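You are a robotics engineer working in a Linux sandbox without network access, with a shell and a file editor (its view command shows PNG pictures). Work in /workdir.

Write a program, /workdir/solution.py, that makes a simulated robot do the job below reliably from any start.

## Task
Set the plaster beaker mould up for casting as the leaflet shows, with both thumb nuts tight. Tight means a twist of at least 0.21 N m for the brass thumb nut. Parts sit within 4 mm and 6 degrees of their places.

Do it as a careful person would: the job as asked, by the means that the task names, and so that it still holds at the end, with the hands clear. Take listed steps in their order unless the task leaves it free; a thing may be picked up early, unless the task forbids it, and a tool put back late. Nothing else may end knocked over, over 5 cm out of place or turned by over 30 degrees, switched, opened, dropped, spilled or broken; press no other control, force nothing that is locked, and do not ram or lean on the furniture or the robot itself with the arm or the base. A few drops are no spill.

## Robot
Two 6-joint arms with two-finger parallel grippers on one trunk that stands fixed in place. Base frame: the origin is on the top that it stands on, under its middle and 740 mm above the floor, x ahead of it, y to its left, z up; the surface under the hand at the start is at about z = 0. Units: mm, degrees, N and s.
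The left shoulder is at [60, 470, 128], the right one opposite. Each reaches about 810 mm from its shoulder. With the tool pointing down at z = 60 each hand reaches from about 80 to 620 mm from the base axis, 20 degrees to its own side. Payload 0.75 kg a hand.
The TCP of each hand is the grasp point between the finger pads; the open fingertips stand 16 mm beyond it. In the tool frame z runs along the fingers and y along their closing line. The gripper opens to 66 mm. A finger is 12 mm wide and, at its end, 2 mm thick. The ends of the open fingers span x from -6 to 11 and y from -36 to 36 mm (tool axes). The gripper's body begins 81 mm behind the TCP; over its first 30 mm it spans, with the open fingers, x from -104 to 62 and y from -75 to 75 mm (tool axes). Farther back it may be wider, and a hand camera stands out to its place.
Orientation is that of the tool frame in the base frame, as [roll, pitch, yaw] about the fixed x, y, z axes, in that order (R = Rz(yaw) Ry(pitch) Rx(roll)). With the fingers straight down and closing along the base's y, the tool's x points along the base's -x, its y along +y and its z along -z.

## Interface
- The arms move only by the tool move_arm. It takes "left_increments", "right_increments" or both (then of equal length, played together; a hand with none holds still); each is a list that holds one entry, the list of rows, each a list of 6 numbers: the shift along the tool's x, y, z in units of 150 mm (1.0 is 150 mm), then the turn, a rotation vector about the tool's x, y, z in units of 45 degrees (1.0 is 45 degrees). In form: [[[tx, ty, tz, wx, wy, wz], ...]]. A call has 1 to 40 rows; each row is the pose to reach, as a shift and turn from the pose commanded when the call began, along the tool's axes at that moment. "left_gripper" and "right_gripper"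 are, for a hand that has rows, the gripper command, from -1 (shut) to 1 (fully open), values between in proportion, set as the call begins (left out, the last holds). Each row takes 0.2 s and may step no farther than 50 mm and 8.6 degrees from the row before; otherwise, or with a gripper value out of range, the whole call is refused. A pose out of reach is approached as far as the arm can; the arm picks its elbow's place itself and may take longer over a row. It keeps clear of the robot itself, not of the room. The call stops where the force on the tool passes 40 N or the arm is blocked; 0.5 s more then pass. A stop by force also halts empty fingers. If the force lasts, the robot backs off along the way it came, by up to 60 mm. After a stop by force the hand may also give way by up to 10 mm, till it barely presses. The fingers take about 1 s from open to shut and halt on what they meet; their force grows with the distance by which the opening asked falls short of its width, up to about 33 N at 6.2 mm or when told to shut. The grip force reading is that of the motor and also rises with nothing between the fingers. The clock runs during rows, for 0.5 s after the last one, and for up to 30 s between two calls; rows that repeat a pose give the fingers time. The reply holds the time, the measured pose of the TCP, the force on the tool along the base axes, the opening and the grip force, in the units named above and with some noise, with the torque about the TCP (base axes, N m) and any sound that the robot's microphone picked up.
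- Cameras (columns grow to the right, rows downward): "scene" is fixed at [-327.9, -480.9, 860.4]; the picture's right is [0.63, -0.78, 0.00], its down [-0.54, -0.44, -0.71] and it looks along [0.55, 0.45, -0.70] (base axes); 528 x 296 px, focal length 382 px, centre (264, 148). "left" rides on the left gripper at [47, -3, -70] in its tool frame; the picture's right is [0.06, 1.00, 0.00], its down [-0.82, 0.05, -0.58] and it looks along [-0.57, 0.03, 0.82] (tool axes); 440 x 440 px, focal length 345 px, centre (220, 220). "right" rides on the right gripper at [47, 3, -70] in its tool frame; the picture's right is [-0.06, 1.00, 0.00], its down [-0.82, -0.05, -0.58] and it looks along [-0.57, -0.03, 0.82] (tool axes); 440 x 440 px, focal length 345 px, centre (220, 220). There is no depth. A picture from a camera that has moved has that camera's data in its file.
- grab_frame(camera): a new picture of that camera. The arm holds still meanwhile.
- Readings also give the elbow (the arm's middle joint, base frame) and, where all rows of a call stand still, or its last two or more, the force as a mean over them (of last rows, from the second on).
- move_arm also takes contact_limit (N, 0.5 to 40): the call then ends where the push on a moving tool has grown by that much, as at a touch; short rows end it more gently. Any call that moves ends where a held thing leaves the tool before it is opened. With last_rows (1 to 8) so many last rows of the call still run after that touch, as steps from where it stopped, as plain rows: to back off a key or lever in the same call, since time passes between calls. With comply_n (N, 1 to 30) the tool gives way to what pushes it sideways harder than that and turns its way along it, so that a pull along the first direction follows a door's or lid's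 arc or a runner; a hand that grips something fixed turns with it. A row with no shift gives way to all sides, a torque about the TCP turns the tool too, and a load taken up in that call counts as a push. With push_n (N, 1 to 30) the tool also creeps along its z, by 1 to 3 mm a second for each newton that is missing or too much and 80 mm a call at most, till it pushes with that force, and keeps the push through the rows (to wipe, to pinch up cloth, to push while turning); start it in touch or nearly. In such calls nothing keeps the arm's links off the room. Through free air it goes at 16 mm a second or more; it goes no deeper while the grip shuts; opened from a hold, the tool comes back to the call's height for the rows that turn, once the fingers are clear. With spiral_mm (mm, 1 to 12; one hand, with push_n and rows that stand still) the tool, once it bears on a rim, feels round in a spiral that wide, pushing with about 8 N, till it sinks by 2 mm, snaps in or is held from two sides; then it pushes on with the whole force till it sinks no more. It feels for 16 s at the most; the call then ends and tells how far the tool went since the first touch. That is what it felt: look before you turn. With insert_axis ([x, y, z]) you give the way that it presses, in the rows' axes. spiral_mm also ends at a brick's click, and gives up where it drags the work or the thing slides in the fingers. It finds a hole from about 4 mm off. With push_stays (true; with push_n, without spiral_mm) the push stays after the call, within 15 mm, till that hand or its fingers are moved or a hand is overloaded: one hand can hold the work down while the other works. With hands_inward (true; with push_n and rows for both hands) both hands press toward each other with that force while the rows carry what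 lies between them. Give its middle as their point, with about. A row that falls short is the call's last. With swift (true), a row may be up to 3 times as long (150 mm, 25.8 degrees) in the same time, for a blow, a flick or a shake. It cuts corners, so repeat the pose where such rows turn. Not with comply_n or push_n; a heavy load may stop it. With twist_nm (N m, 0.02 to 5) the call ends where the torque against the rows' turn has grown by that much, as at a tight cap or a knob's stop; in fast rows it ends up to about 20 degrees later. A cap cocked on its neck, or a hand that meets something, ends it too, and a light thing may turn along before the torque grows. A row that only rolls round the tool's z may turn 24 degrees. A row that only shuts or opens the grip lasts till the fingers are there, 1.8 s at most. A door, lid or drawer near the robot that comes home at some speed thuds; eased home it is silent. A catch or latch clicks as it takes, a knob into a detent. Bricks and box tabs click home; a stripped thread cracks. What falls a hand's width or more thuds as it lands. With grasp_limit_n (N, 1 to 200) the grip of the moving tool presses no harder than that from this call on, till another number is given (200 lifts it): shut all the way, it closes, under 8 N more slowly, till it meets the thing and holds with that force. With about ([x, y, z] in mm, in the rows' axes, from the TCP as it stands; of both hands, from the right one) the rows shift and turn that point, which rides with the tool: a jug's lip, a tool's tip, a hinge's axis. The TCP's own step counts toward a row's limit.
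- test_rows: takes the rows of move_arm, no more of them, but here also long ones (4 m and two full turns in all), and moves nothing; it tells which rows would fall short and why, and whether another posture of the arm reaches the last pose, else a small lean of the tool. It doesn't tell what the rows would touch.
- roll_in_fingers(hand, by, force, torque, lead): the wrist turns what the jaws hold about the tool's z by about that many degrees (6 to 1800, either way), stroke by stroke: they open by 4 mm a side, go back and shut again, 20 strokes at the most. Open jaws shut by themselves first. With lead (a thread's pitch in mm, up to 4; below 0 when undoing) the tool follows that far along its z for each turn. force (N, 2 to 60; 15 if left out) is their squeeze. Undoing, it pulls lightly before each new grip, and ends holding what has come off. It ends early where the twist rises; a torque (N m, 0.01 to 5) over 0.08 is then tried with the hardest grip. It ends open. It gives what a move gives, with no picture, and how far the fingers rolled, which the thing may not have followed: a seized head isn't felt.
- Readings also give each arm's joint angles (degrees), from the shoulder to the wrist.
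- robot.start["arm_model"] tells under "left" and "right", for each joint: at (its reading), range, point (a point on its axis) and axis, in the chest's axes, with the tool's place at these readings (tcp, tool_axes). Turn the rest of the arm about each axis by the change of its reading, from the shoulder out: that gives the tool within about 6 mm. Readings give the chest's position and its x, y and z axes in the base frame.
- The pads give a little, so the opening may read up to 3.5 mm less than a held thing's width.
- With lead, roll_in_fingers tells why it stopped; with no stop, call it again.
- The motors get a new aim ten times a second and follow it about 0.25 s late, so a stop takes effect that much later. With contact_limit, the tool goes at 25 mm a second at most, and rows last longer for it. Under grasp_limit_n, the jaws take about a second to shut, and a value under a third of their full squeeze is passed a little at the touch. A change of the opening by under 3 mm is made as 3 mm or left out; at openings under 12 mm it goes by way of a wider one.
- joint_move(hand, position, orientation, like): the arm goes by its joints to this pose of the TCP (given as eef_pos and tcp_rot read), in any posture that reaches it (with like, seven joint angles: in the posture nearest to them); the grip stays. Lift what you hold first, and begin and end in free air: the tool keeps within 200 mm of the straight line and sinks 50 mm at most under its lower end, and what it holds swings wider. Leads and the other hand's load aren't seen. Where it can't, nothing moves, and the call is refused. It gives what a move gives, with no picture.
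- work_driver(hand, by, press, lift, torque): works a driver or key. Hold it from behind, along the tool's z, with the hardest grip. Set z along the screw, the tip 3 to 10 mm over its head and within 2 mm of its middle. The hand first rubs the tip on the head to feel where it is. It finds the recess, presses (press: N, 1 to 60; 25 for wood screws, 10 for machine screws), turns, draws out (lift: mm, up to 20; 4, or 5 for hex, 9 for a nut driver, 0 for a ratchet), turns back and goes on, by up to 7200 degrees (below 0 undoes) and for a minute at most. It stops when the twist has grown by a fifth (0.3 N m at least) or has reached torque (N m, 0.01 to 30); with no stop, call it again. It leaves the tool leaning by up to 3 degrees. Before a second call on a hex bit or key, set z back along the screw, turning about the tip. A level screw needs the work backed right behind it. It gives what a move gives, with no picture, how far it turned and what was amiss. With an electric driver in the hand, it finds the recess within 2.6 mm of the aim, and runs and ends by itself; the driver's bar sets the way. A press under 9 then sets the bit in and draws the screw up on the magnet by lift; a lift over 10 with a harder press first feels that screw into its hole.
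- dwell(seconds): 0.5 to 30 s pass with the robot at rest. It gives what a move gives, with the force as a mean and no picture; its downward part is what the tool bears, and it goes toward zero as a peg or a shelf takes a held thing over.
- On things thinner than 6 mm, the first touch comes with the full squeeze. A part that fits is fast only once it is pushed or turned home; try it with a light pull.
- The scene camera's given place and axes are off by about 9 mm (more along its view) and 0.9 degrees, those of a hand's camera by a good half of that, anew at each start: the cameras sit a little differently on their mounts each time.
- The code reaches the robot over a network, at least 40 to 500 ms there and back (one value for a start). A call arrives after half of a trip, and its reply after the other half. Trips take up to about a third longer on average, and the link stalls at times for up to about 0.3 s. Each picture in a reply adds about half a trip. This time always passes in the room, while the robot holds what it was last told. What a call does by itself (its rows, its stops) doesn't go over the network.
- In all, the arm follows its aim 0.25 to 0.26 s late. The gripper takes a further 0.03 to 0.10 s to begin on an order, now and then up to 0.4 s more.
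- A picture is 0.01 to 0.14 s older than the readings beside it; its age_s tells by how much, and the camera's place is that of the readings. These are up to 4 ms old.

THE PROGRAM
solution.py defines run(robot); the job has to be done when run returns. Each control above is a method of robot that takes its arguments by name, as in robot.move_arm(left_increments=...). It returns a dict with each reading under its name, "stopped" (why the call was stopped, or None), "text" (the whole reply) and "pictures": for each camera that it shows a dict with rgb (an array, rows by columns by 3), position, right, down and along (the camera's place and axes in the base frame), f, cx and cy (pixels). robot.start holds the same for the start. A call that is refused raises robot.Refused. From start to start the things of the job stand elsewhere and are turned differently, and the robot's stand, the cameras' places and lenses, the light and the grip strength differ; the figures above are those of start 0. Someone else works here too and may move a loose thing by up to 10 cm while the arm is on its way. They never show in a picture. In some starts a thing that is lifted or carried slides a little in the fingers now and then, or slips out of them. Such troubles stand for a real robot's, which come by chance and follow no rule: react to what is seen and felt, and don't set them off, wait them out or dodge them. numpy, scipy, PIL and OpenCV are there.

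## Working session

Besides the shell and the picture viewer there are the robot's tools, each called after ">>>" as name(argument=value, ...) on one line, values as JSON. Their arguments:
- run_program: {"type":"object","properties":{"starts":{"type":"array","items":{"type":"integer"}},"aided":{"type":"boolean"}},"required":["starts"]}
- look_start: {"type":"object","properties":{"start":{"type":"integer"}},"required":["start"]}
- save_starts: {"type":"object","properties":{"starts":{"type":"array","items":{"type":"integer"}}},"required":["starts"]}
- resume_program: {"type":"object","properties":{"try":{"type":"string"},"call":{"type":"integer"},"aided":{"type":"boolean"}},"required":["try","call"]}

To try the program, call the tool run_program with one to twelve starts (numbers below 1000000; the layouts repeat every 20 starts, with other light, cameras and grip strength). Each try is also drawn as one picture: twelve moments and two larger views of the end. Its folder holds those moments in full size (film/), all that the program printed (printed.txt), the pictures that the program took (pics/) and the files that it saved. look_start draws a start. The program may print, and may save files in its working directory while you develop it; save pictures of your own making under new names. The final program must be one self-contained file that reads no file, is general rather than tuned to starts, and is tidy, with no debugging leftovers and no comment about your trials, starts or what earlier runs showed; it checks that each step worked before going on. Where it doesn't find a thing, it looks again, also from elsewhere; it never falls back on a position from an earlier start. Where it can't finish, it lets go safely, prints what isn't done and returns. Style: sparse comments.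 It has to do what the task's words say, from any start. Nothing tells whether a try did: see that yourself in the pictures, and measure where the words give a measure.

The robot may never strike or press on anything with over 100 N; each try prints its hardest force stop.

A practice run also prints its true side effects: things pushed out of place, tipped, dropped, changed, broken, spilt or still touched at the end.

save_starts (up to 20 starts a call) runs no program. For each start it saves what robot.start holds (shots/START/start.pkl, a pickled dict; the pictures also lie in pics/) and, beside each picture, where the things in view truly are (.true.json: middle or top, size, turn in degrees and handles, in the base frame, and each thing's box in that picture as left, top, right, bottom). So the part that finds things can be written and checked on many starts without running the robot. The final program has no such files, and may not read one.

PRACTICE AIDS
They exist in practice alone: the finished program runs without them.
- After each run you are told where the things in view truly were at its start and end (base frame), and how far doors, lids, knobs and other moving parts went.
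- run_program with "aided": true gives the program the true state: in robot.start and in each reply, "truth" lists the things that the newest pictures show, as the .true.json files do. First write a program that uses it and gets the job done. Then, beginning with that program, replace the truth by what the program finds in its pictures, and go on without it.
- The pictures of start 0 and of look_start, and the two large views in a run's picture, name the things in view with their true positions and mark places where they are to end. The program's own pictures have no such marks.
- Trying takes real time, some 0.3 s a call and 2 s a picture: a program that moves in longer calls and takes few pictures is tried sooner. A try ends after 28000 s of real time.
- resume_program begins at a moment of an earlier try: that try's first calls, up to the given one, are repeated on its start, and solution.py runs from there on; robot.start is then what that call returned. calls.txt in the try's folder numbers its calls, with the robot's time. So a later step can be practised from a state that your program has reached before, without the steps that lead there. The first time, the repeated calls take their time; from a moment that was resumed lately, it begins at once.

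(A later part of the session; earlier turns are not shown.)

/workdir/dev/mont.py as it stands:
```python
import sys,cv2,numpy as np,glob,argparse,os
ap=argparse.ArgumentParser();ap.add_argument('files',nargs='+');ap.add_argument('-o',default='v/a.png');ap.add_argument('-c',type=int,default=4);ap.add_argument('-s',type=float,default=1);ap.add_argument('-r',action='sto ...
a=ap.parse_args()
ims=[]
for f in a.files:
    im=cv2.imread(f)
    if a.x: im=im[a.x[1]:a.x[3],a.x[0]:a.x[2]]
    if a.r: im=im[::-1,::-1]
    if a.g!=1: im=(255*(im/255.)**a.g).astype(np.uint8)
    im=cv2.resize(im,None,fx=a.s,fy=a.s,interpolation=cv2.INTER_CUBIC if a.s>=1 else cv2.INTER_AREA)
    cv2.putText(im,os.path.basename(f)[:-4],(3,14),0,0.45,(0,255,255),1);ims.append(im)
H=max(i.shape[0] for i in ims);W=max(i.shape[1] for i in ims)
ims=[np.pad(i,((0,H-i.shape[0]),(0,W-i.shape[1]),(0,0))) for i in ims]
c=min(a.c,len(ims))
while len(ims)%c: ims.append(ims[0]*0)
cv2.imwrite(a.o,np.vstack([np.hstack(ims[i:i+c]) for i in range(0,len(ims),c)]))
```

```bash
cd /workdir
python3 - <<'EOF'
exec(open('/workdir/dev/base0.py').read())
from scipy.optimize import least_squares
L=pickle.load(open('runs/004_start0/log.pkl','rb'))
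def fk(h,q,P):
    L1,A1,L2,L3,sx,sy,sz,ox,oy=P
    sg=SG[h];S=np.array([sx,-sy*sg,sz])
    R=Rz(sg*q[0]);e=S+R@Ry(q[1]+A1)@[0,0,L1];R=R@Ry(q[1]+q[3]);w=e+R@[0,0,L2]
    R=R@Rz(sg*q[4])@Ry(q[5])@Rz(sg*q[6]);return T_(R,w+R@[ox,oy,L3])
def res(P,rot=False):
    o=[]
    for r in L:
        h=r['h'];d=r['read'];T=fk(h,d[h+'_joint angles'],P)
        if rot:o.append(np.degrees(Ro.from_matrix(T[:3,:3].T@Ro.from_euler('xyz',d[h+'_tcp_rot'],degrees=True).as_matrix()).as_rotvec()))
        else:o.append(T[:3,3]-d[h+'_eef_pos'])
    return np.ravel(o)
s=least_squares(res,[305.9,11.23,300,199.7,60,470,128,0,0]);print(s.x.round(2),s.fun.std(),res(s.x,True).reshape(-1,3).std(0))
for h in SG:
    X=[]
    for r in L:
        if r['h']!=h:continue
        d=r['read'];p=r['pictures'][h]
        T=T_(Ro.from_euler('xyz',d[h+'_tcp_rot'],degrees=True).as_matrix(),d[h+'_eef_pos'])
        C=np.linalg.inv(T)@T_(np.array([p['right'],p['down'],p['along']]).T,p['position'])
        X.append(np.r_[C[:3,3],Ro.from_matrix(C[:3,:3]).as_euler('ZYX',degrees=True)])
    print(np.mean(X,0).round(2),np.std(X,0).round(3))
EOF
cat > dev/base1.py <<'EOF'
import numpy as np, pickle, cv2
from scipy.spatial.transform import Rotation as Ro
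def T_(R,p):
    T=np.eye(4);T[:3,:3]=R;T[:3,3]=p;return T
def rv(v): return Ro.from_rotvec(v).as_matrix()
def Rz(a): return rv([0,0,np.radians(a)])
def Ry(a): return rv([0,np.radians(a),0])
def Rx(a): return rv([np.radians(a),0,0])
DOWN=np.diag([-1.,1,-1])
L1=305.85;A1=11.227;L2=300.;L3=199.74
SG={'left':-1,'right':1}
def fk(h,q):
    S=np.array([60,-470*SG[h],128.])
    R=Rz(q[0]);e=S+R@Ry(q[1]+A1)@[0,0,L1];R=R@Ry(q[1]+q[2]);w=e+R@[0,0,L2]
    R=R@Rz(q[3])@Ry(q[4])@Rz(q[5]);return T_(R,w+R@[0,0,L3])
def ik(h,T,chk=True):
    sg=SG[h];S=np.array([60,-470*sg,128.])
    w=T[:3,3]-L3*T[:3,2]-S
    az=np.degrees(np.arctan2(w[1],w[0]));r=np.hypot(w[0],w[1]);d=np.linalg.norm(w)
    if chk and(d>L1+L2-8 or d<120 or r<60):return None
    d=min(d,L1+L2-.01)
    a=np.degrees(np.arctan2(r,w[2]))
    u=a-np.degrees(np.arccos((L1*L1+d*d-L2*L2)/(2*L1*d)));f=a+np.degrees(np.arccos((L2*L2+d*d-L1*L1)/(2*L2*d)))
    M=(Rz(az)@Ry(f)).T@T[:3,:3]
    q5,q6,q7=Ro.from_matrix(M).as_euler('ZYZ',degrees=True)
    q=np.array([az,u-A1,f-u+A1,q5,q6,q7])
    if chk and (q[1]>68 or q[2]>170 or abs(q5)>85 or q6>122 or q6<12 or abs(q7)>166):return None
    return q
class Bot:
    def __init__(s,robot):
        s.r=robot;s.last=robot.start;s.log=[];s.moves=[]
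        s.cmd={h:s.pose(h) for h in SG}
        s.cam={}
        for h in s.cmd:
            p=robot.start['pictures'][h]
            s.cam[h]=np.linalg.inv(s.pose(h))@T_(np.array([p['right'],p['down'],p['along']]).T,p['position'])
    def pose(s,h): return T_(Ro.from_euler('xyz',s.last[h+'_tcp_rot'],degrees=True).as_matrix(),s.last[h+'_eef_pos'])
    def go(s,h,T,grip=None,step=35,hold=1,tag='',**kw):
        q0=ik(h,s.cmd[h],False);q1=ik(h,T,False)
        n=int(max(1,np.ceil(np.linalg.norm(T[:3,3]-s.cmd[h][:3,3])/step)))
        while 1:
            P=[fk(h,q0+(q1-q0)*k/n) for k in range(n+1)]
            D=[np.linalg.inv(a)@b for a,b in zip(P,P[1:])]
            if all(np.linalg.norm(d[:3,3])<45 and Ro.from_matrix(d[:3,:3]).magnitude()<0.14 for d in D):break
            n+=1
        P=P[1:]+[P[-1]]*hold
        for i in range(0,len(P),20):
            rows=[]
            for M in P[i:i+20]:
                D=np.linalg.inv(s.cmd[h])@M
                rows.append(list(map(float,np.r_[D[:3,3]/150,np.degrees(Ro.from_matrix(D[:3,:3]).as_rotvec())/45])))
            a={h+'_increments':[rows]}
            if grip is not None:a[h+'_gripper']=grip
            s.last=s.r.move_arm(**a,**kw);s.cmd[h]=M
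            s.moves.append(dict(h=h,cmd=M,read={k:v for k,v in s.last.items() if k!='truth'},tag=tag))
            if s.last['stopped'] or 'out of reach' in s.last['text']:
                print('STOP',tag,[l for l in s.last['text'].split('\n') if 'stop' in l or 'reach' in l]);s.cmd[h]=s.pose(h);return False
        return True
    def lookpose(s,h,R,target,d):
        C=T_(R,[0,0,0])@s.cam[h]
        return T_(R,np.array(target,float)-C[:3,2]*d-C[:3,3])
    def snap(s,h,tag='',cam=None):
        r=s.r.grab_frame(camera=cam or h);r.update(read=s.last,tag=tag,cmd=s.cmd[h],h=h);s.log.append(r);return r
    def high(s,h,T,z=260):
        M=T.copy();M[2,3]=max(z,M[2,3]);w=M[:2,3]-[60,-470*SG[h]];ax=np.array([w[1],-w[0],0])/np.hypot(*w)
        for a in range(0,60,3):
            N=T_(rv(ax*np.radians(a))@M[:3,:3],M[:3,3])
            if ik(h,N) is not None:return N
    def save(s): pickle.dump((s.log,s.moves),open('log.pkl','wb'))
EOF
cat dev/base1.py > solution.py; cat >> solution.py <<'EOF'
def run(robot):
    b=Bot(robot)
    def tour(h,items):
      for tag,tg,d,yaws in items:
        first=True
        for i,y in enumerate(yaws):
            T=b.lookpose(h,Rz(y)@Ry([-8,12][i%2])@DOWN,tg,d)
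            if tag=='base': T=b.high(h,T,230)
            if T is None or ik(h,T) is None: print('unreach',tag,y);continue
            if first:
                b.go(h,b.high(h,b.cmd[h]));b.go(h,b.high(h,T));first=False
            b.go(h,T,hold=2,tag=tag);b.snap(h,tag)
      b.go(h,b.high(h,b.cmd[h]));b.go(h,T_(DOWN,[300,-420*SG[h],260]))
    b.go('right',T_(DOWN,[300,-420,260]))
    tour('left',[('base',(325,25,60),300,[-150,-110,-70,-30,10,50]),('half',(269,316,55),180,[-150,-110,-70,-30,10,50,90,125]),('foot',(410,315,30),190,[70,35,0,-45,-90]),('collar',(382,199,30),150,[-50,-70,-110]),('half2',(133,261,50),180,[-150,-110,-70,-30,10,50])])
    tour('right',[('base',(325,25,60),300,[150,110,70,30,-10,-50]),('nut',(354,-227,20),130,[-60,0,60,120]),('hoop',(389,-351,20),190,[140,90,40,-10,-60]),('bar',(167,-244,20),230,[-20,25,70,115,160]),('ring',(415,-150,25),140,[70,20]),('funnel',(443,-2,40),200,[80,100,120])])
    b.save()
EOF
```

```text
[ 3.0580e+02  1.1220e+01  3.0002e+02  1.9962e+02  6.0030e+01  4.6995e+02
  1.2801e+02 -9.0000e-02 -2.0000e-02] 0.2687404366026283 [0.04730245 0.05331384 0.05546011]
[ 4.809e+01 -3.660e+00 -7.092e+01  8.652e+01  2.000e-02 -3.508e+01] [0.325 0.17  0.915 0.071 0.062 0.096]
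[ 48.77   3.17 -69.25  93.38   0.   -35.12] [0.167 0.174 0.215 0.023 0.039 0.035]
```

>>> run_program(starts=[0], aided=true)

```text
start 0: the program ran to its end; ended at 202 s after 131 calls; force stops 0; side effects: none; picture: runs/005_start0/film.png
truly, at the start (base frame, mm): mould clamp base middle [325.0, 25.0, 101.0], turned -90.0 degrees; plaster foot block middle [410.0, 315.0, 29.0], turned -90.0 degrees; plaster mould half middle [269.0, 316.0, 50.0], turned -22.0 degrees; plaster mould half middle [133.0, 261.0, 45.0], turned -57.0 degrees; mould hoop middle [389.0, -351.0, 20.0], turned 28.0 degrees; plaster pouring collar middle [382.0, 199.0, 28.0], turned -144.0 degrees; wooden clamp bar middle [167.0, -244.0, 18.0], turned -21.0 degrees; slip funnel middle [443.0, -2.0, 39.0], turned -104.0 degrees; brass thumb nut middle [272.0, -133.0, 21.0], turned -13.0 degrees; brass thumb nut middle [354.0, -227.0, 21.0], turned -152.0 degrees; mould board middle [325.0, 25.0, 6.0], turned -90.0 degrees; wooden funnel ring middle [415.0, -150.0, 24.0], turned -90.0 degrees; mould leaflet middle [591.0, 320.0, 133.0], turned -90.0 degrees
truly, at the end (base frame, mm): mould clamp base middle [325.0, 25.0, 101.0], turned -90.0 degrees; plaster foot block middle [410.0, 315.0, 29.0], turned -90.0 degrees; plaster mould half middle [269.0, 316.0, 50.0], turned -22.0 degrees; plaster mould half middle [133.0, 261.0, 45.0], turned -57.0 degrees; mould hoop middle [389.0, -351.0, 20.0], turned 28.0 degrees; plaster pouring collar middle [382.0, 199.0, 28.0], turned -144.0 degrees; wooden clamp bar middle [167.0, -244.0, 18.0], turned -21.0 degrees; slip funnel middle [443.0, -2.0, 39.0], turned -104.0 degrees; brass thumb nut middle [272.0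, -133.0, 21.0], turned -13.0 degrees; brass thumb nut middle [354.0, -227.0, 21.0], turned -152.0 degrees; orange t-shirt middle [309.0, 571.0, 35.0], its own corners (two of the hem, then the upper outer ends) [[229.0, 576.0, 2.0], [306.0, 595.0, 2.0], [326.0, 471.0, 1.0], [249.0, 643.0, 3.0]], the middle of its top edge [402.0, 519.0, 2.0], 18% lying open; mould leaflet middle [591.0, 320.0, 133.0], turned -90.0 degrees; wooden funnel ring middle [415.0, -150.0, 24.0], turned -90.0 degrees
unreach funnel 100
unreach funnel 120
```

```bash
cd /workdir; d=$(ls -d runs/* | tail -1); python3 dev/mont.py -r $(ls $d/pics/*left.png | tail -n +2) -s 0.6 -c 6;  python3 dev/mont.py -r $(ls $d/pics/*right.png | tail -n +2) -s 0.6 -c 6 -o v/b.png
```

```text
(no output)
```

View /workdir/v/a.png

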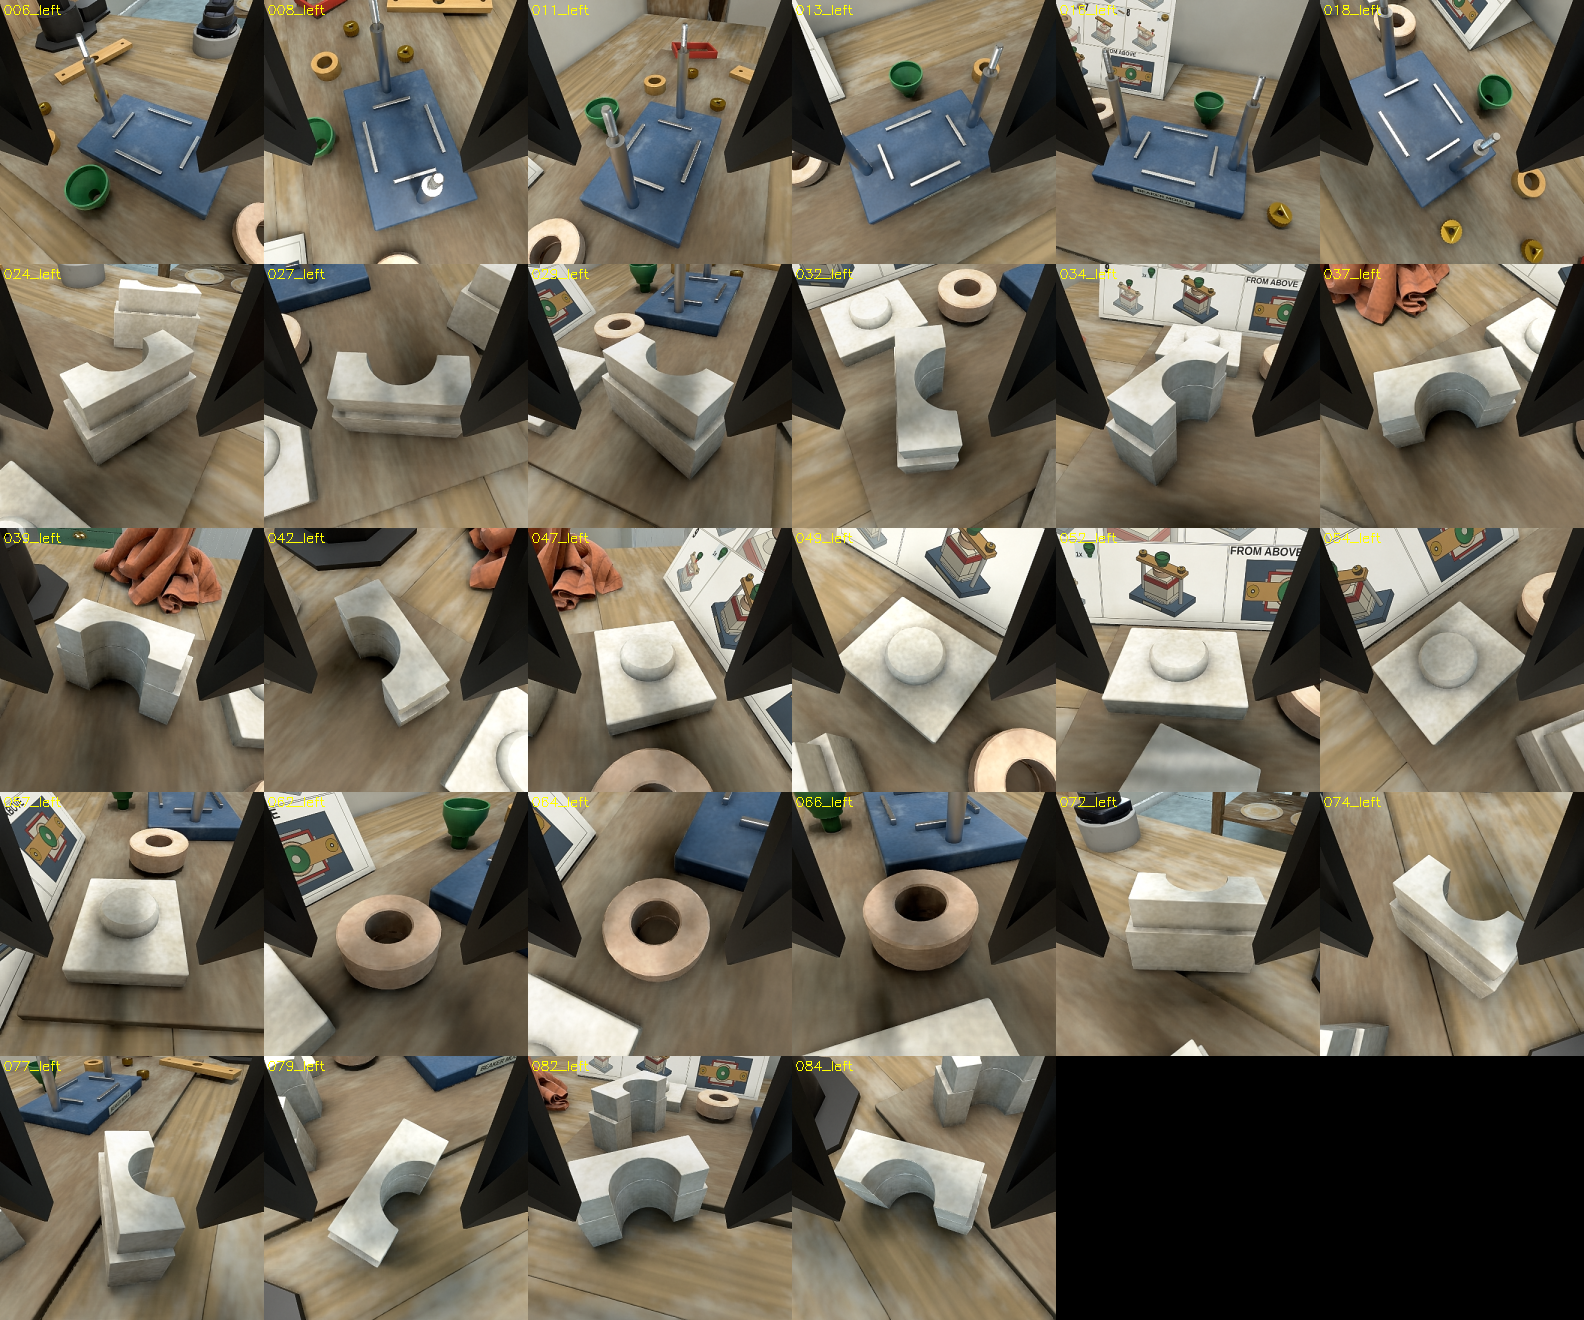

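View /workdir/v/b.png

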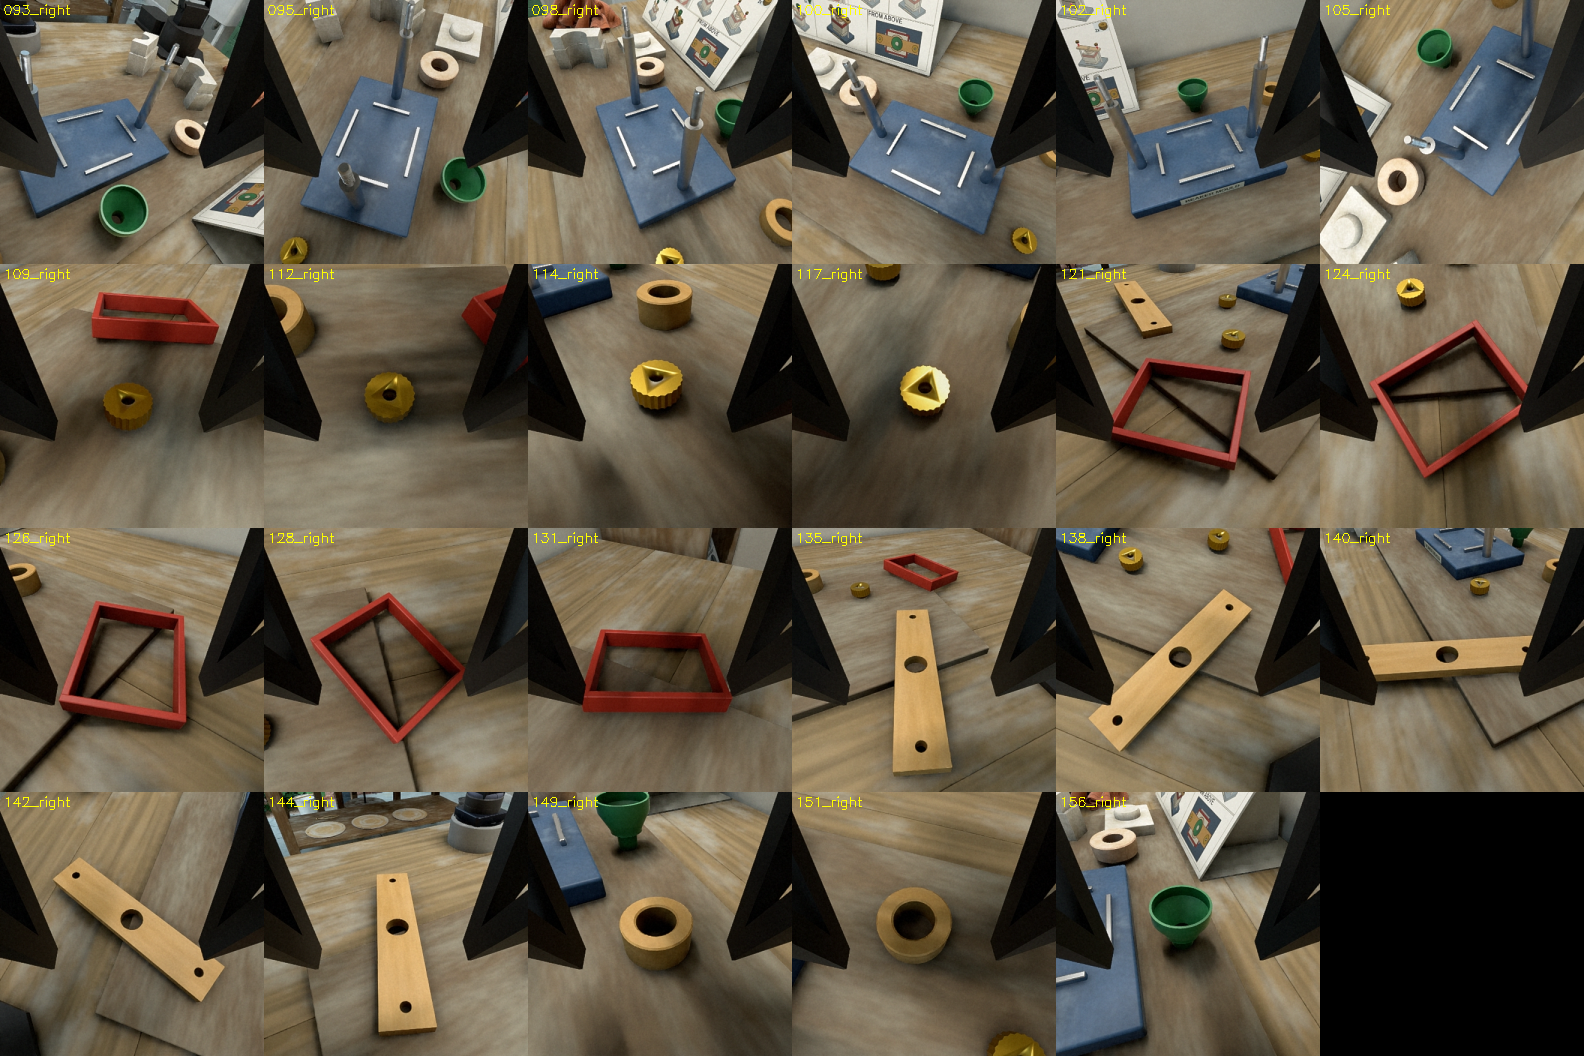

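```bash
cd /workdir; python3 - <<'EOF'
import cv2,numpy as np
d='runs/005_start0/pics/'
def c(n,x,y,w):
    im=cv2.imread(d+n+'.png')[::-1,::-1]
    return cv2.resize(im[y:y+w,x:x+w],(400,400),interpolation=cv2.INTER_CUBIC)
L=[c('114_right',150,140,130),c('109_right',150,170,130),c('117_right',155,140,130),c('098_right',220,130,130),
c('011_left',80,160,140),c('149_right',100,0,130),c('066_left',110,0,200),c('057_left',200,30,130),
c('072_left',90,90,270),c('082_left',60,110,270),c('052_left',70,100,270),c('126_right',80,90,270)]
cv2.imwrite('v/a.png',np.vstack([np.hstack(L[i:i+4]) for i in (0,4,8)]))
EOF
```

```text
(no output)
```

View /workdir/v/a.png

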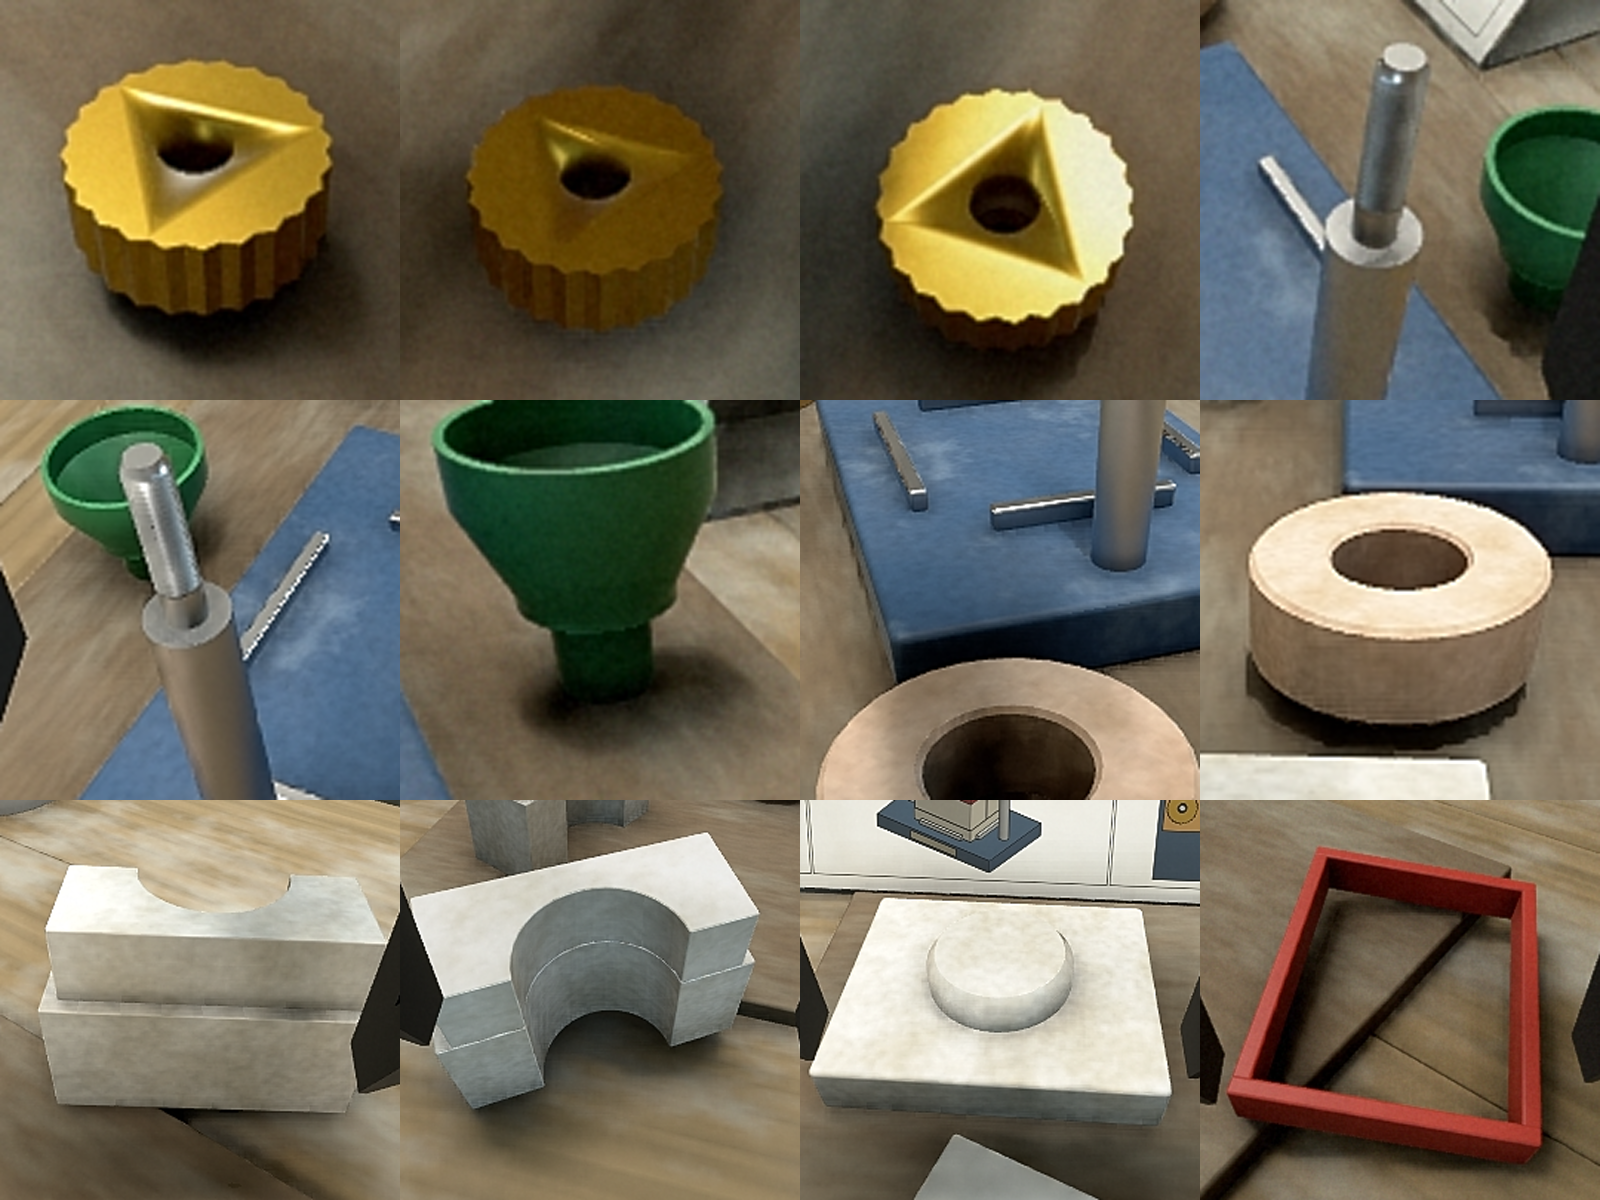

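```bash
cd /workdir; cat > dev/fit0.py <<'EOF'
exec(open('/workdir/dev/base1.py').read())
from scipy.optimize import least_squares
np.set_printoptions(suppress=True,linewidth=180,precision=2)
inv=np.linalg.inv
class Shape:
    def __init__(s): s.P=[];s.Tn=[];s.limbs=[];s.sol=[];s.cut=[]
    def line(s,a,b,n=12):
        a=np.array(a,float);b=np.array(b,float);t=(np.arange(n)+1)/(n+1)
        s.P.append(a+t[:,None]*(b-a));s.Tn.append(np.tile((b-a)/np.linalg.norm(b-a),(n,1)))
    def circ(s,r,z,x=0,y=0,a0=0,a1=360,n=36):
        a=np.radians(a0+(a1-a0)*(np.arange(n)+.5)/n)
        s.P.append(np.c_[x+r*np.cos(a),y+r*np.sin(a),z+0*a]);s.Tn.append(np.c_[-np.sin(a),np.cos(a),0*a])
    def rect(s,x0,x1,y0,y1,z,nx=16,ny=12):
        for y in(y0,y1):s.line((x0,y,z),(x1,y,z),nx)
        for x in(x0,x1):s.line((x,y0,z),(x,y1,z),ny)
    def box(s,x0,x1,y0,y1,z0,z1,nx=16,ny=12,nz=3,cut=False):
        s.rect(x0,x1,y0,y1,z0,nx,ny);s.rect(x0,x1,y0,y1,z1,nx,ny)
        for x in(x0,x1):
            for y in(y0,y1):s.line((x,y,z0),(x,y,z1),nz)
        (s.cut if cut else s.sol).append(('b',x0,x1,y0,y1,z0,z1))
    def cone(s,r0,z0,r1,z1,x=0,y=0,n=6,cut=False):
        if not cut:s.limbs.append((r0,z0,r1,z1,x,y,n))
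        (s.cut if cut else s.sol).append(('c',r0,z0,r1,z1,x,y))
    def edges(s,eye):
        P=list(s.P);Tn=list(s.Tn)
        for r0,z0,r1,z1,x,y,n in s.limbs:
            k=(r1-r0)/(z1-z0);d=np.hypot(eye[0]-x,eye[1]-y);c=np.clip((r0+k*(eye[2]-z0))/d,-1,1)
            for sg in(-1,1):
                a=np.arctan2(eye[1]-y,eye[0]-x)+sg*np.arccos(c);u=np.array([np.cos(a),np.sin(a),0])
                A=np.array([x,y,z0])+r0*u;B=np.array([x,y,z1])+r1*u;t=(np.arange(n)+1)/(n+1)
                P.append(A+t[:,None]*(B-A)+(1e4 if abs(c)==1 else 0));Tn.append(np.tile((B-A)/np.linalg.norm(B-A),(n,1)))
        return np.vstack(P),np.vstack(Tn)
    def inside(s,p,m=0.3):
        def one(o,m):
            if o[0]=='b':return (p[...,0]>o[1]+m)&(p[...,0]<o[2]-m)&(p[...,1]>o[3]+m)&(p[...,1]<o[4]-m)&(p[...,2]>o[5]+m)&(p[...,2]<o[6]-m)
            _,r0,z0,r1,z1,x,y=o
            return (p[...,2]>z0+m)&(p[...,2]<z1-m)&(np.hypot(p[...,0]-x,p[...,1]-y)<r0+(r1-r0)*(p[...,2]-z0)/(z1-z0)-m)
        a=np.any([one(o,m) for o in s.sol],0)
        for o in s.cut:a&=~one(o,-m)
        return a
    def vis(s,P,eye):
        d=eye-P;d/=np.linalg.norm(d,axis=1)[:,None]
        t=np.r_[1,2,3,4,5,np.arange(7,60,2.5),np.arange(60,220,6)]
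        return ~s.inside(P[:,None]+t[None,:,None]*d[:,None]).any(1)
def base(d):
    s=Shape();h=d['h'];s.box(-d['X'],d['X'],-d['Y'],d['Y'],0,h,30,20)
    for g in(-1,1):
        a,b=sorted([g*d['ry0'],g*d['ry1']]);s.box(-d['lx'],d['lx'],a,b,h,d['rh'],10,1,1)
        a,b=sorted([g*d['rx0'],g*d['rx1']]);s.box(a,b,-d['ly'],d['ly'],h,d['rh'],1,8,1)
        x=g*d['px'];s.cone(d['pr'],h,d['pr'],d['ph'],x,n=20);s.cone(d['sr'],d['ph'],d['sr'],d['sh'],x,n=6)
        s.circ(d['pr'],h,x,n=12);s.circ(d['pr'],d['ph'],x,n=16);s.circ(d['tr'],d['sh'],x,n=10)
    return s
def foot(d):
    s=Shape();s.box(-d['X'],d['X'],-d['Y'],d['Y'],0,d['h']);s.cone(d['r0'],d['h'],d['r1'],d['H'],n=3);s.circ(d['r0'],d['h']);s.circ(d['r1'],d['H']);return s
def half(d):
    s=Shape()
    for X0,Y0,r0,z0,X1,Y1,r1,z1 in[(d['X'],d['Y'],d['r0'],0,d['X'],d['Y'],d['r1'],d['h']),(d['X1'],d['Y1'],d['r1'],d['h'],d['X2'],d['Y2'],d['r2'],d['H'])]:
        for X,Y,r,z in[(X0,Y0,r0,z0),(X1,Y1,r1,z1)]:
            s.line((-X,Y,z),(X,Y,z),20);s.circ(r,z,a1=180,n=18)
            for g in(-1,1):s.line((g*X,0,z),(g*X,Y,z),8);s.line((g*X,0,z),(g*r,0,z),5)
        for g in(-1,1):
            s.line((g*X0,0,z0),(g*X1,0,z1),6);s.line((g*X0,Y0,z0),(g*X1,Y1,z1),6);s.line((g*r0,0,z0),(g*r1,0,z1),6)
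        s.sol.append(('b',-min(X0,X1),min(X0,X1),0,min(Y0,Y1),z0,z1));s.cone(r0,z0,r1,z1,cut=True)
    return s
def hoop(d):
    s=Shape();s.box(-d['X'],d['X'],-d['Y'],d['Y'],0,d['H']);s.box(-d['x'],d['x'],-d['y'],d['y'],0,d['H'],cut=True);return s
def bar(d):
    s=Shape();s.box(-d['X'],d['X'],-d['Y'],d['Y'],0,d['H'],30,8,2)
    for x,r in[(0,d['R']),(d['px'],d['r']),(-d['px'],d['r'])]:s.circ(r,d['H'],x,n=16);s.circ(r,0,x,n=16);s.cone(r,0,r,d['H'],x,cut=True)
    return s
def disc(d):
    s=Shape();s.cone(d['R'],d['h'],d['R'],d['H']);s.circ(d['R'],d['h']);s.circ(d['R'],d['H']);s.circ(d['r'],d['H']);s.cone(d['r'],0,d['r'],d['H'],cut=True);return s
def funnel(d):
    s=Shape();s.cone(d['r0'],0,d['r0'],d['z1']);s.circ(d['r0'],0);s.circ(d['r1'],d['z1']);s.cone(d['r1'],d['z1'],d['r1'],d['z2'],n=2);s.cone(d['r1'],d['z2'],d['R'],d['z3']);s.cone(d['R'],d['z3'],d['R'],d['H']);s.circ(d['R'],d['H']);s.circ(d['ri'],d['H']);return s
MOD={'base':(base,dict(X=110,Y=70,h=20,ry0=47,ry1=51,rx0=57,rx1=61,lx=38,ly=27,rh=25,px=85,pr=8,ph=145,sr=4,sh=178,tr=3)),
'foot':(foot,dict(X=54,Y=44,h=20,H=33,r0=26,r1=23)),
'half':(half,dict(X=54,Y=44,X1=50,Y1=40,X2=50,Y2=40,h=50,H=75,r0=27,r1=27,r2=27)),
'hoop':(hoop,dict(X=56,Y=46,x=51,y=41,H=18)),'bar':(bar,dict(X=105,Y=22,H=12,R=12,r=5,px=85)),
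'collar':(disc,dict(R=35,r=16,h=8,H=32)),'nut':(disc,dict(R=14.5,r=4,h=6,H=17)),'ring':(disc,dict(R=24,r=13,h=0,H=24)),
'funnel':(funnel,dict(r0=10,z1=18,r1=16,z2=22,R=28,z3=44,H=54,ri=26))}
F=345.4
def proj(T,P):
    c=P@T[:3,:3].T+T[:3,3];return c[:,:2]/np.maximum(c[:,2:],1)*F+219.5
def dT(x): return T_(rv(np.radians(x[3:6])),x[:3])
def logT(T): return np.r_[T[:3,3],np.degrees(Ro.from_matrix(T[:3,:3]).as_rotvec())]
def match(im,mask,sh,T,rad):
    eye=inv(T)[:3,3];P,Tn=sh.edges(eye);u=proj(T,P);t=proj(T,P+Tn*.5)-u;t/=np.linalg.norm(t,axis=1)[:,None]+1e-9;n=np.c_[-t[:,1],t[:,0]]
    ok=(u>3).all(1)&(u<436).all(1);i=np.where(ok)[0];i=i[~mask[u[i,1].astype(int),u[i,0].astype(int)]];i=i[sh.vis(P[i],eye)]
    if len(i)==0:return i,u[i],n[i],np.zeros(0),u[i]
    s=np.arange(-rad-1,rad+1.01,.5)
    g=(u[i,None,None]+s[None,:,None,None]*n[i,None,None]+np.array([-2,-1,0,1,2])[None,None,:,None]*t[i,None,None]).astype(np.float32).reshape(len(i),-1,2)
    v=cv2.remap(im,g[...,0],g[...,1],cv2.INTER_CUBIC,borderMode=cv2.BORDER_REPLICATE).reshape(len(i),len(s),5,3).mean(2)
    G=np.linalg.norm(v[:,2:]-v[:,:-2],axis=2)/(v.mean((1,2))[:,None]+30);s=s[1:-1]
    pk=np.zeros_like(G);pk[:,1:-1]=(G[:,1:-1]>=G[:,2:])&(G[:,1:-1]>G[:,:-2])
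    sc=pk*np.minimum(G,.35)*np.exp(-(s/rad)**2*1.2);j=np.clip(sc.argmax(1),1,len(s)-2);k=np.arange(len(i))
    a,b,c=G[k,j-1],G[k,j],G[k,j+1];off=s[j]+.5*np.clip(.5*(a-c)/(a-2*b+c-1e-9),-.5,.5)
    return i,u[i]+off[:,None]*n[i],n[i],np.clip((sc[k,j]-.03)/.1,0,1),u[i]
def resid(sh,T,m):
    i,e,n,w,_=m;P,_=sh.edges(inv(T)[:3,3]);return ((proj(T,P[i])-e)*n).sum(1)
def fit(im,mask,sh,T,rads=(16,12,8,5,3,2,2),ps=np.r_[[20]*3,[5]*3]):
    T0=T;x=np.zeros(6)
    for rad in rads:
        m=match(im,mask,sh,T,rad)
        if len(m[0])<10:return T,m,0
        for it in range(3):
            r=resid(sh,T0@dT(x),m);J=np.array([(resid(sh,T0@dT(x+e*.01),m)-r)/.01 for e in np.eye(6)]).T
            c=rad*.3;w=m[3]/(1+(r/c)**2)**2/c**2/4
            x=x-np.linalg.solve(J.T@(J*w[:,None])+np.diag(1./ps**2),J.T@(w*r)+x/ps**2)
        T=T0@dT(x)
    r=resid(sh,T,m);return T,m,(m[3]*(abs(r)<.8)).mean()
def draw(rgb,ms,z=2):
    o=cv2.resize(rgb[...,::-1].astype(np.uint8),None,fx=z,fy=z,interpolation=cv2.INTER_CUBIC)
    for m in ms:
        for e,w,u in zip(m[1],m[3],m[4]):
            good=w>.3 and np.linalg.norm(e-u)<.8
            cv2.circle(o,tuple(np.round(((u+.5)*z-.5)*8).astype(int)),8,(0,255,0) if good else (0,0,255),-1,cv2.LINE_AA,3)
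    return o[::-1,::-1]
def mont(ims,c=4,f='v/a.png'):
    ims=list(ims)
    while len(ims)%c:ims.append(ims[0]*0)
    cv2.imwrite(f,np.vstack([np.hstack(ims[i:i+c]) for i in range(0,len(ims),c)]))
def load(run):
    L,M=pickle.load(open(run+'/log.pkl','rb'))
    for r in L:
        p=list(r['pictures'].values())[0];r['im']=p['rgb'].astype(np.float32)
        r['C']=T_(Ro.from_matrix(np.array([p['right'],p['down'],p['along']]).T).as_matrix(),p['position'])
    for h in SG:
        S=[r for r in L if r['h']==h and h in r['pictures']]
        if not S:continue
        m=cv2.dilate((np.percentile([r['im'].mean(2) for r in S[:40]],60,axis=0)<55).astype(np.uint8),np.ones((9,9)))>0
        for r in S:r['mask']=m
    return L,M
def fitdims(name,obs,fixed,rads=(5,4,3,2,2,2)):
    f,d=MOD[name];keys=[k for k in d if k not in fixed];d0=dict(d)
    for rad in rads:
        sh=f(d);H=np.eye(len(keys))/9;g=np.array([d[k]-d0[k] for k in keys])/9;shs=[f({**d,k:d[k]+.01}) for k in keys]
        for o in obs:
            o['T'],m,o['sc']=fit(o['r']['im'],o['r']['mask'],sh,o['T'],(rad,),o.get('ps',np.r_[[20]*3,[5]*3]));T=o['T'];o['m']=m
            if len(m[0])<10:continue
            r=resid(sh,T,m);A=np.array([(resid(sh,T@dT(e*.01),m)-r)/.01 for e in np.eye(6)]).T;B=np.array([(resid(s2,T,m)-r)/.01 for s2 in shs]).T
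            c=rad*.4;w=(m[3]/(1+(r/c)**2)**2)[:,None];K=np.linalg.solve(A.T@(A*w)+np.diag(1/o.get('ps',np.r_[[20]*3,[5]*3])**2),(A*w).T)
            B=B-A@K@B;r=r-A@K@r;H+=B.T@(B*w);g+=(B*w).T@r
        x=-np.linalg.solve(H,g)
        for k,v in zip(keys,x):d[k]+=v
    print(name,{k:round(float(v),2) for k,v in d.items()},np.array([o['sc'] for o in obs]))
EOF
cat > /tmp/a.py <<'EOF'
exec(open('/workdir/dev/fit0.py').read())
L,M=load('runs/005_start0')
W=T_(Rz(-90),[325,25,12]);sh=base(MOD['base'][1]);obs=[]
rng=np.random.default_rng(0)
for r in L:
    if r['tag']!='base':continue
    best=max((fit(r['im'],r['mask'],sh,dT(np.r_[0,0,0,rng.normal(0,2,3)*(k>0)])@inv(r['C'])@W) for k in range(5)),key=lambda a:a[2])
    obs.append(dict(r=r,T=best[0]))
fitdims('base',obs,['X'])
fitdims('base',obs,['X'],(3,2,2))
for o in obs:
    r=o['r'];print(r['h'],logT(inv(r['C'])@W@inv(o['T'])),r['read'][r['h']+'_joint angles'])
mont([draw(o['r']['im'],[o['m']],1.2) for o in obs[1::2]],3)
EOF
time python3 /tmp/a.py
```

```text
base {'X': 110.0, 'Y': 69.62, 'h': 19.77, 'ry0': 46.63, 'ry1': 50.97, 'rx0': 57.05, 'rx1': 60.45, 'lx': 38.48, 'ly': 28.68, 'rh': 25.68, 'px': 85.88, 'pr': 7.86, 'ph': 143.26, 'sr': 3.7, 'sh': 175.83, 'tr': 3.08} [0.74 0.7  0.72 0.55 0.5  0.74 0.7  0.79 0.73 0.51 0.36 0.6 ]
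base {'X': 110.0, 'Y': 69.52, 'h': 19.67, 'ry0': 46.59, 'ry1': 50.99, 'rx0': 57.0, 'rx1': 60.34, 'lx': 38.56, 'ly': 29.1, 'rh': 25.68, 'px': 86.17, 'pr': 7.86, 'ph': 142.65, 'sr': 3.68, 'sh': 175.1, 'tr': 3.06} [0.76 0.71 0.73 0.54 0.5  0.75 0.72 0.78 0.77 0.55 0.37 0.6 ]
left [-5.04 -0.87  8.32  1.72  1.98  0.57] [40.0, 35.3, 0.0, 36.7, 8.4, 101.2, -108.8]
left [-11.54  -2.38   6.88  -0.69   3.79   0.57] [55.7, 31.3, 0.0, 41.7, -10.6, 114.6, -58.4]
left [-9.25 -0.07  8.5  -1.23  2.13  0.99] [54.9, -1.9, 0.0, 92.9, 2.1, 81.9, -15.7]
left [-9.56 18.07  0.15  1.18  0.37 -1.2 ] [62.5, 27.7, 0.0, 44.7, 6.8, 116.8, 35.0]
left [-20.9   -6.2   -2.37  -0.85   2.08  -3.38] [79.2, 28.6, 0.0, 47.7, -8.6, 102.7, 87.3]
left [-0.32 -5.05  3.82  0.32 -1.82 -1.44] [63.5, 32.8, 0.0, 37.9, 11.4, 92.4, 114.2]
right [11.85 -6.17  1.45 -1.33 -1.47  0.81] [44.0, 37.1, 0.0, 35.2, 8.5, 91.6, -105.8]
right [-1.86  3.56  1.75  1.59  0.46  0.79] [59.3, 36.8, 0.0, 33.0, -11.0, 110.5, -54.0]
right [-0.04  7.58 -1.68  2.79 -0.91  1.42] [59.4, 7.0, 0.0, 83.0, 1.0, 83.7, -10.9]
right [10.45 11.8  -2.05  3.09 -3.55 -0.68] [64.8, 35.6, 0.0, 30.7, 7.5, 114.2, 37.3]
right [15.48  7.34  2.04  1.84 -3.2  -0.81] [80.2, 36.2, 0.0, 36.5, -9.0, 98.6, 88.7]
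right [ 4.15 -3.5   6.54 -1.29 -3.09 -0.75] [65.2, 35.8, 0.0, 37.2, 12.2, 78.8, 113.3]
real	0m13.828s
user	0m16.721s
sys	0m0.540s
```

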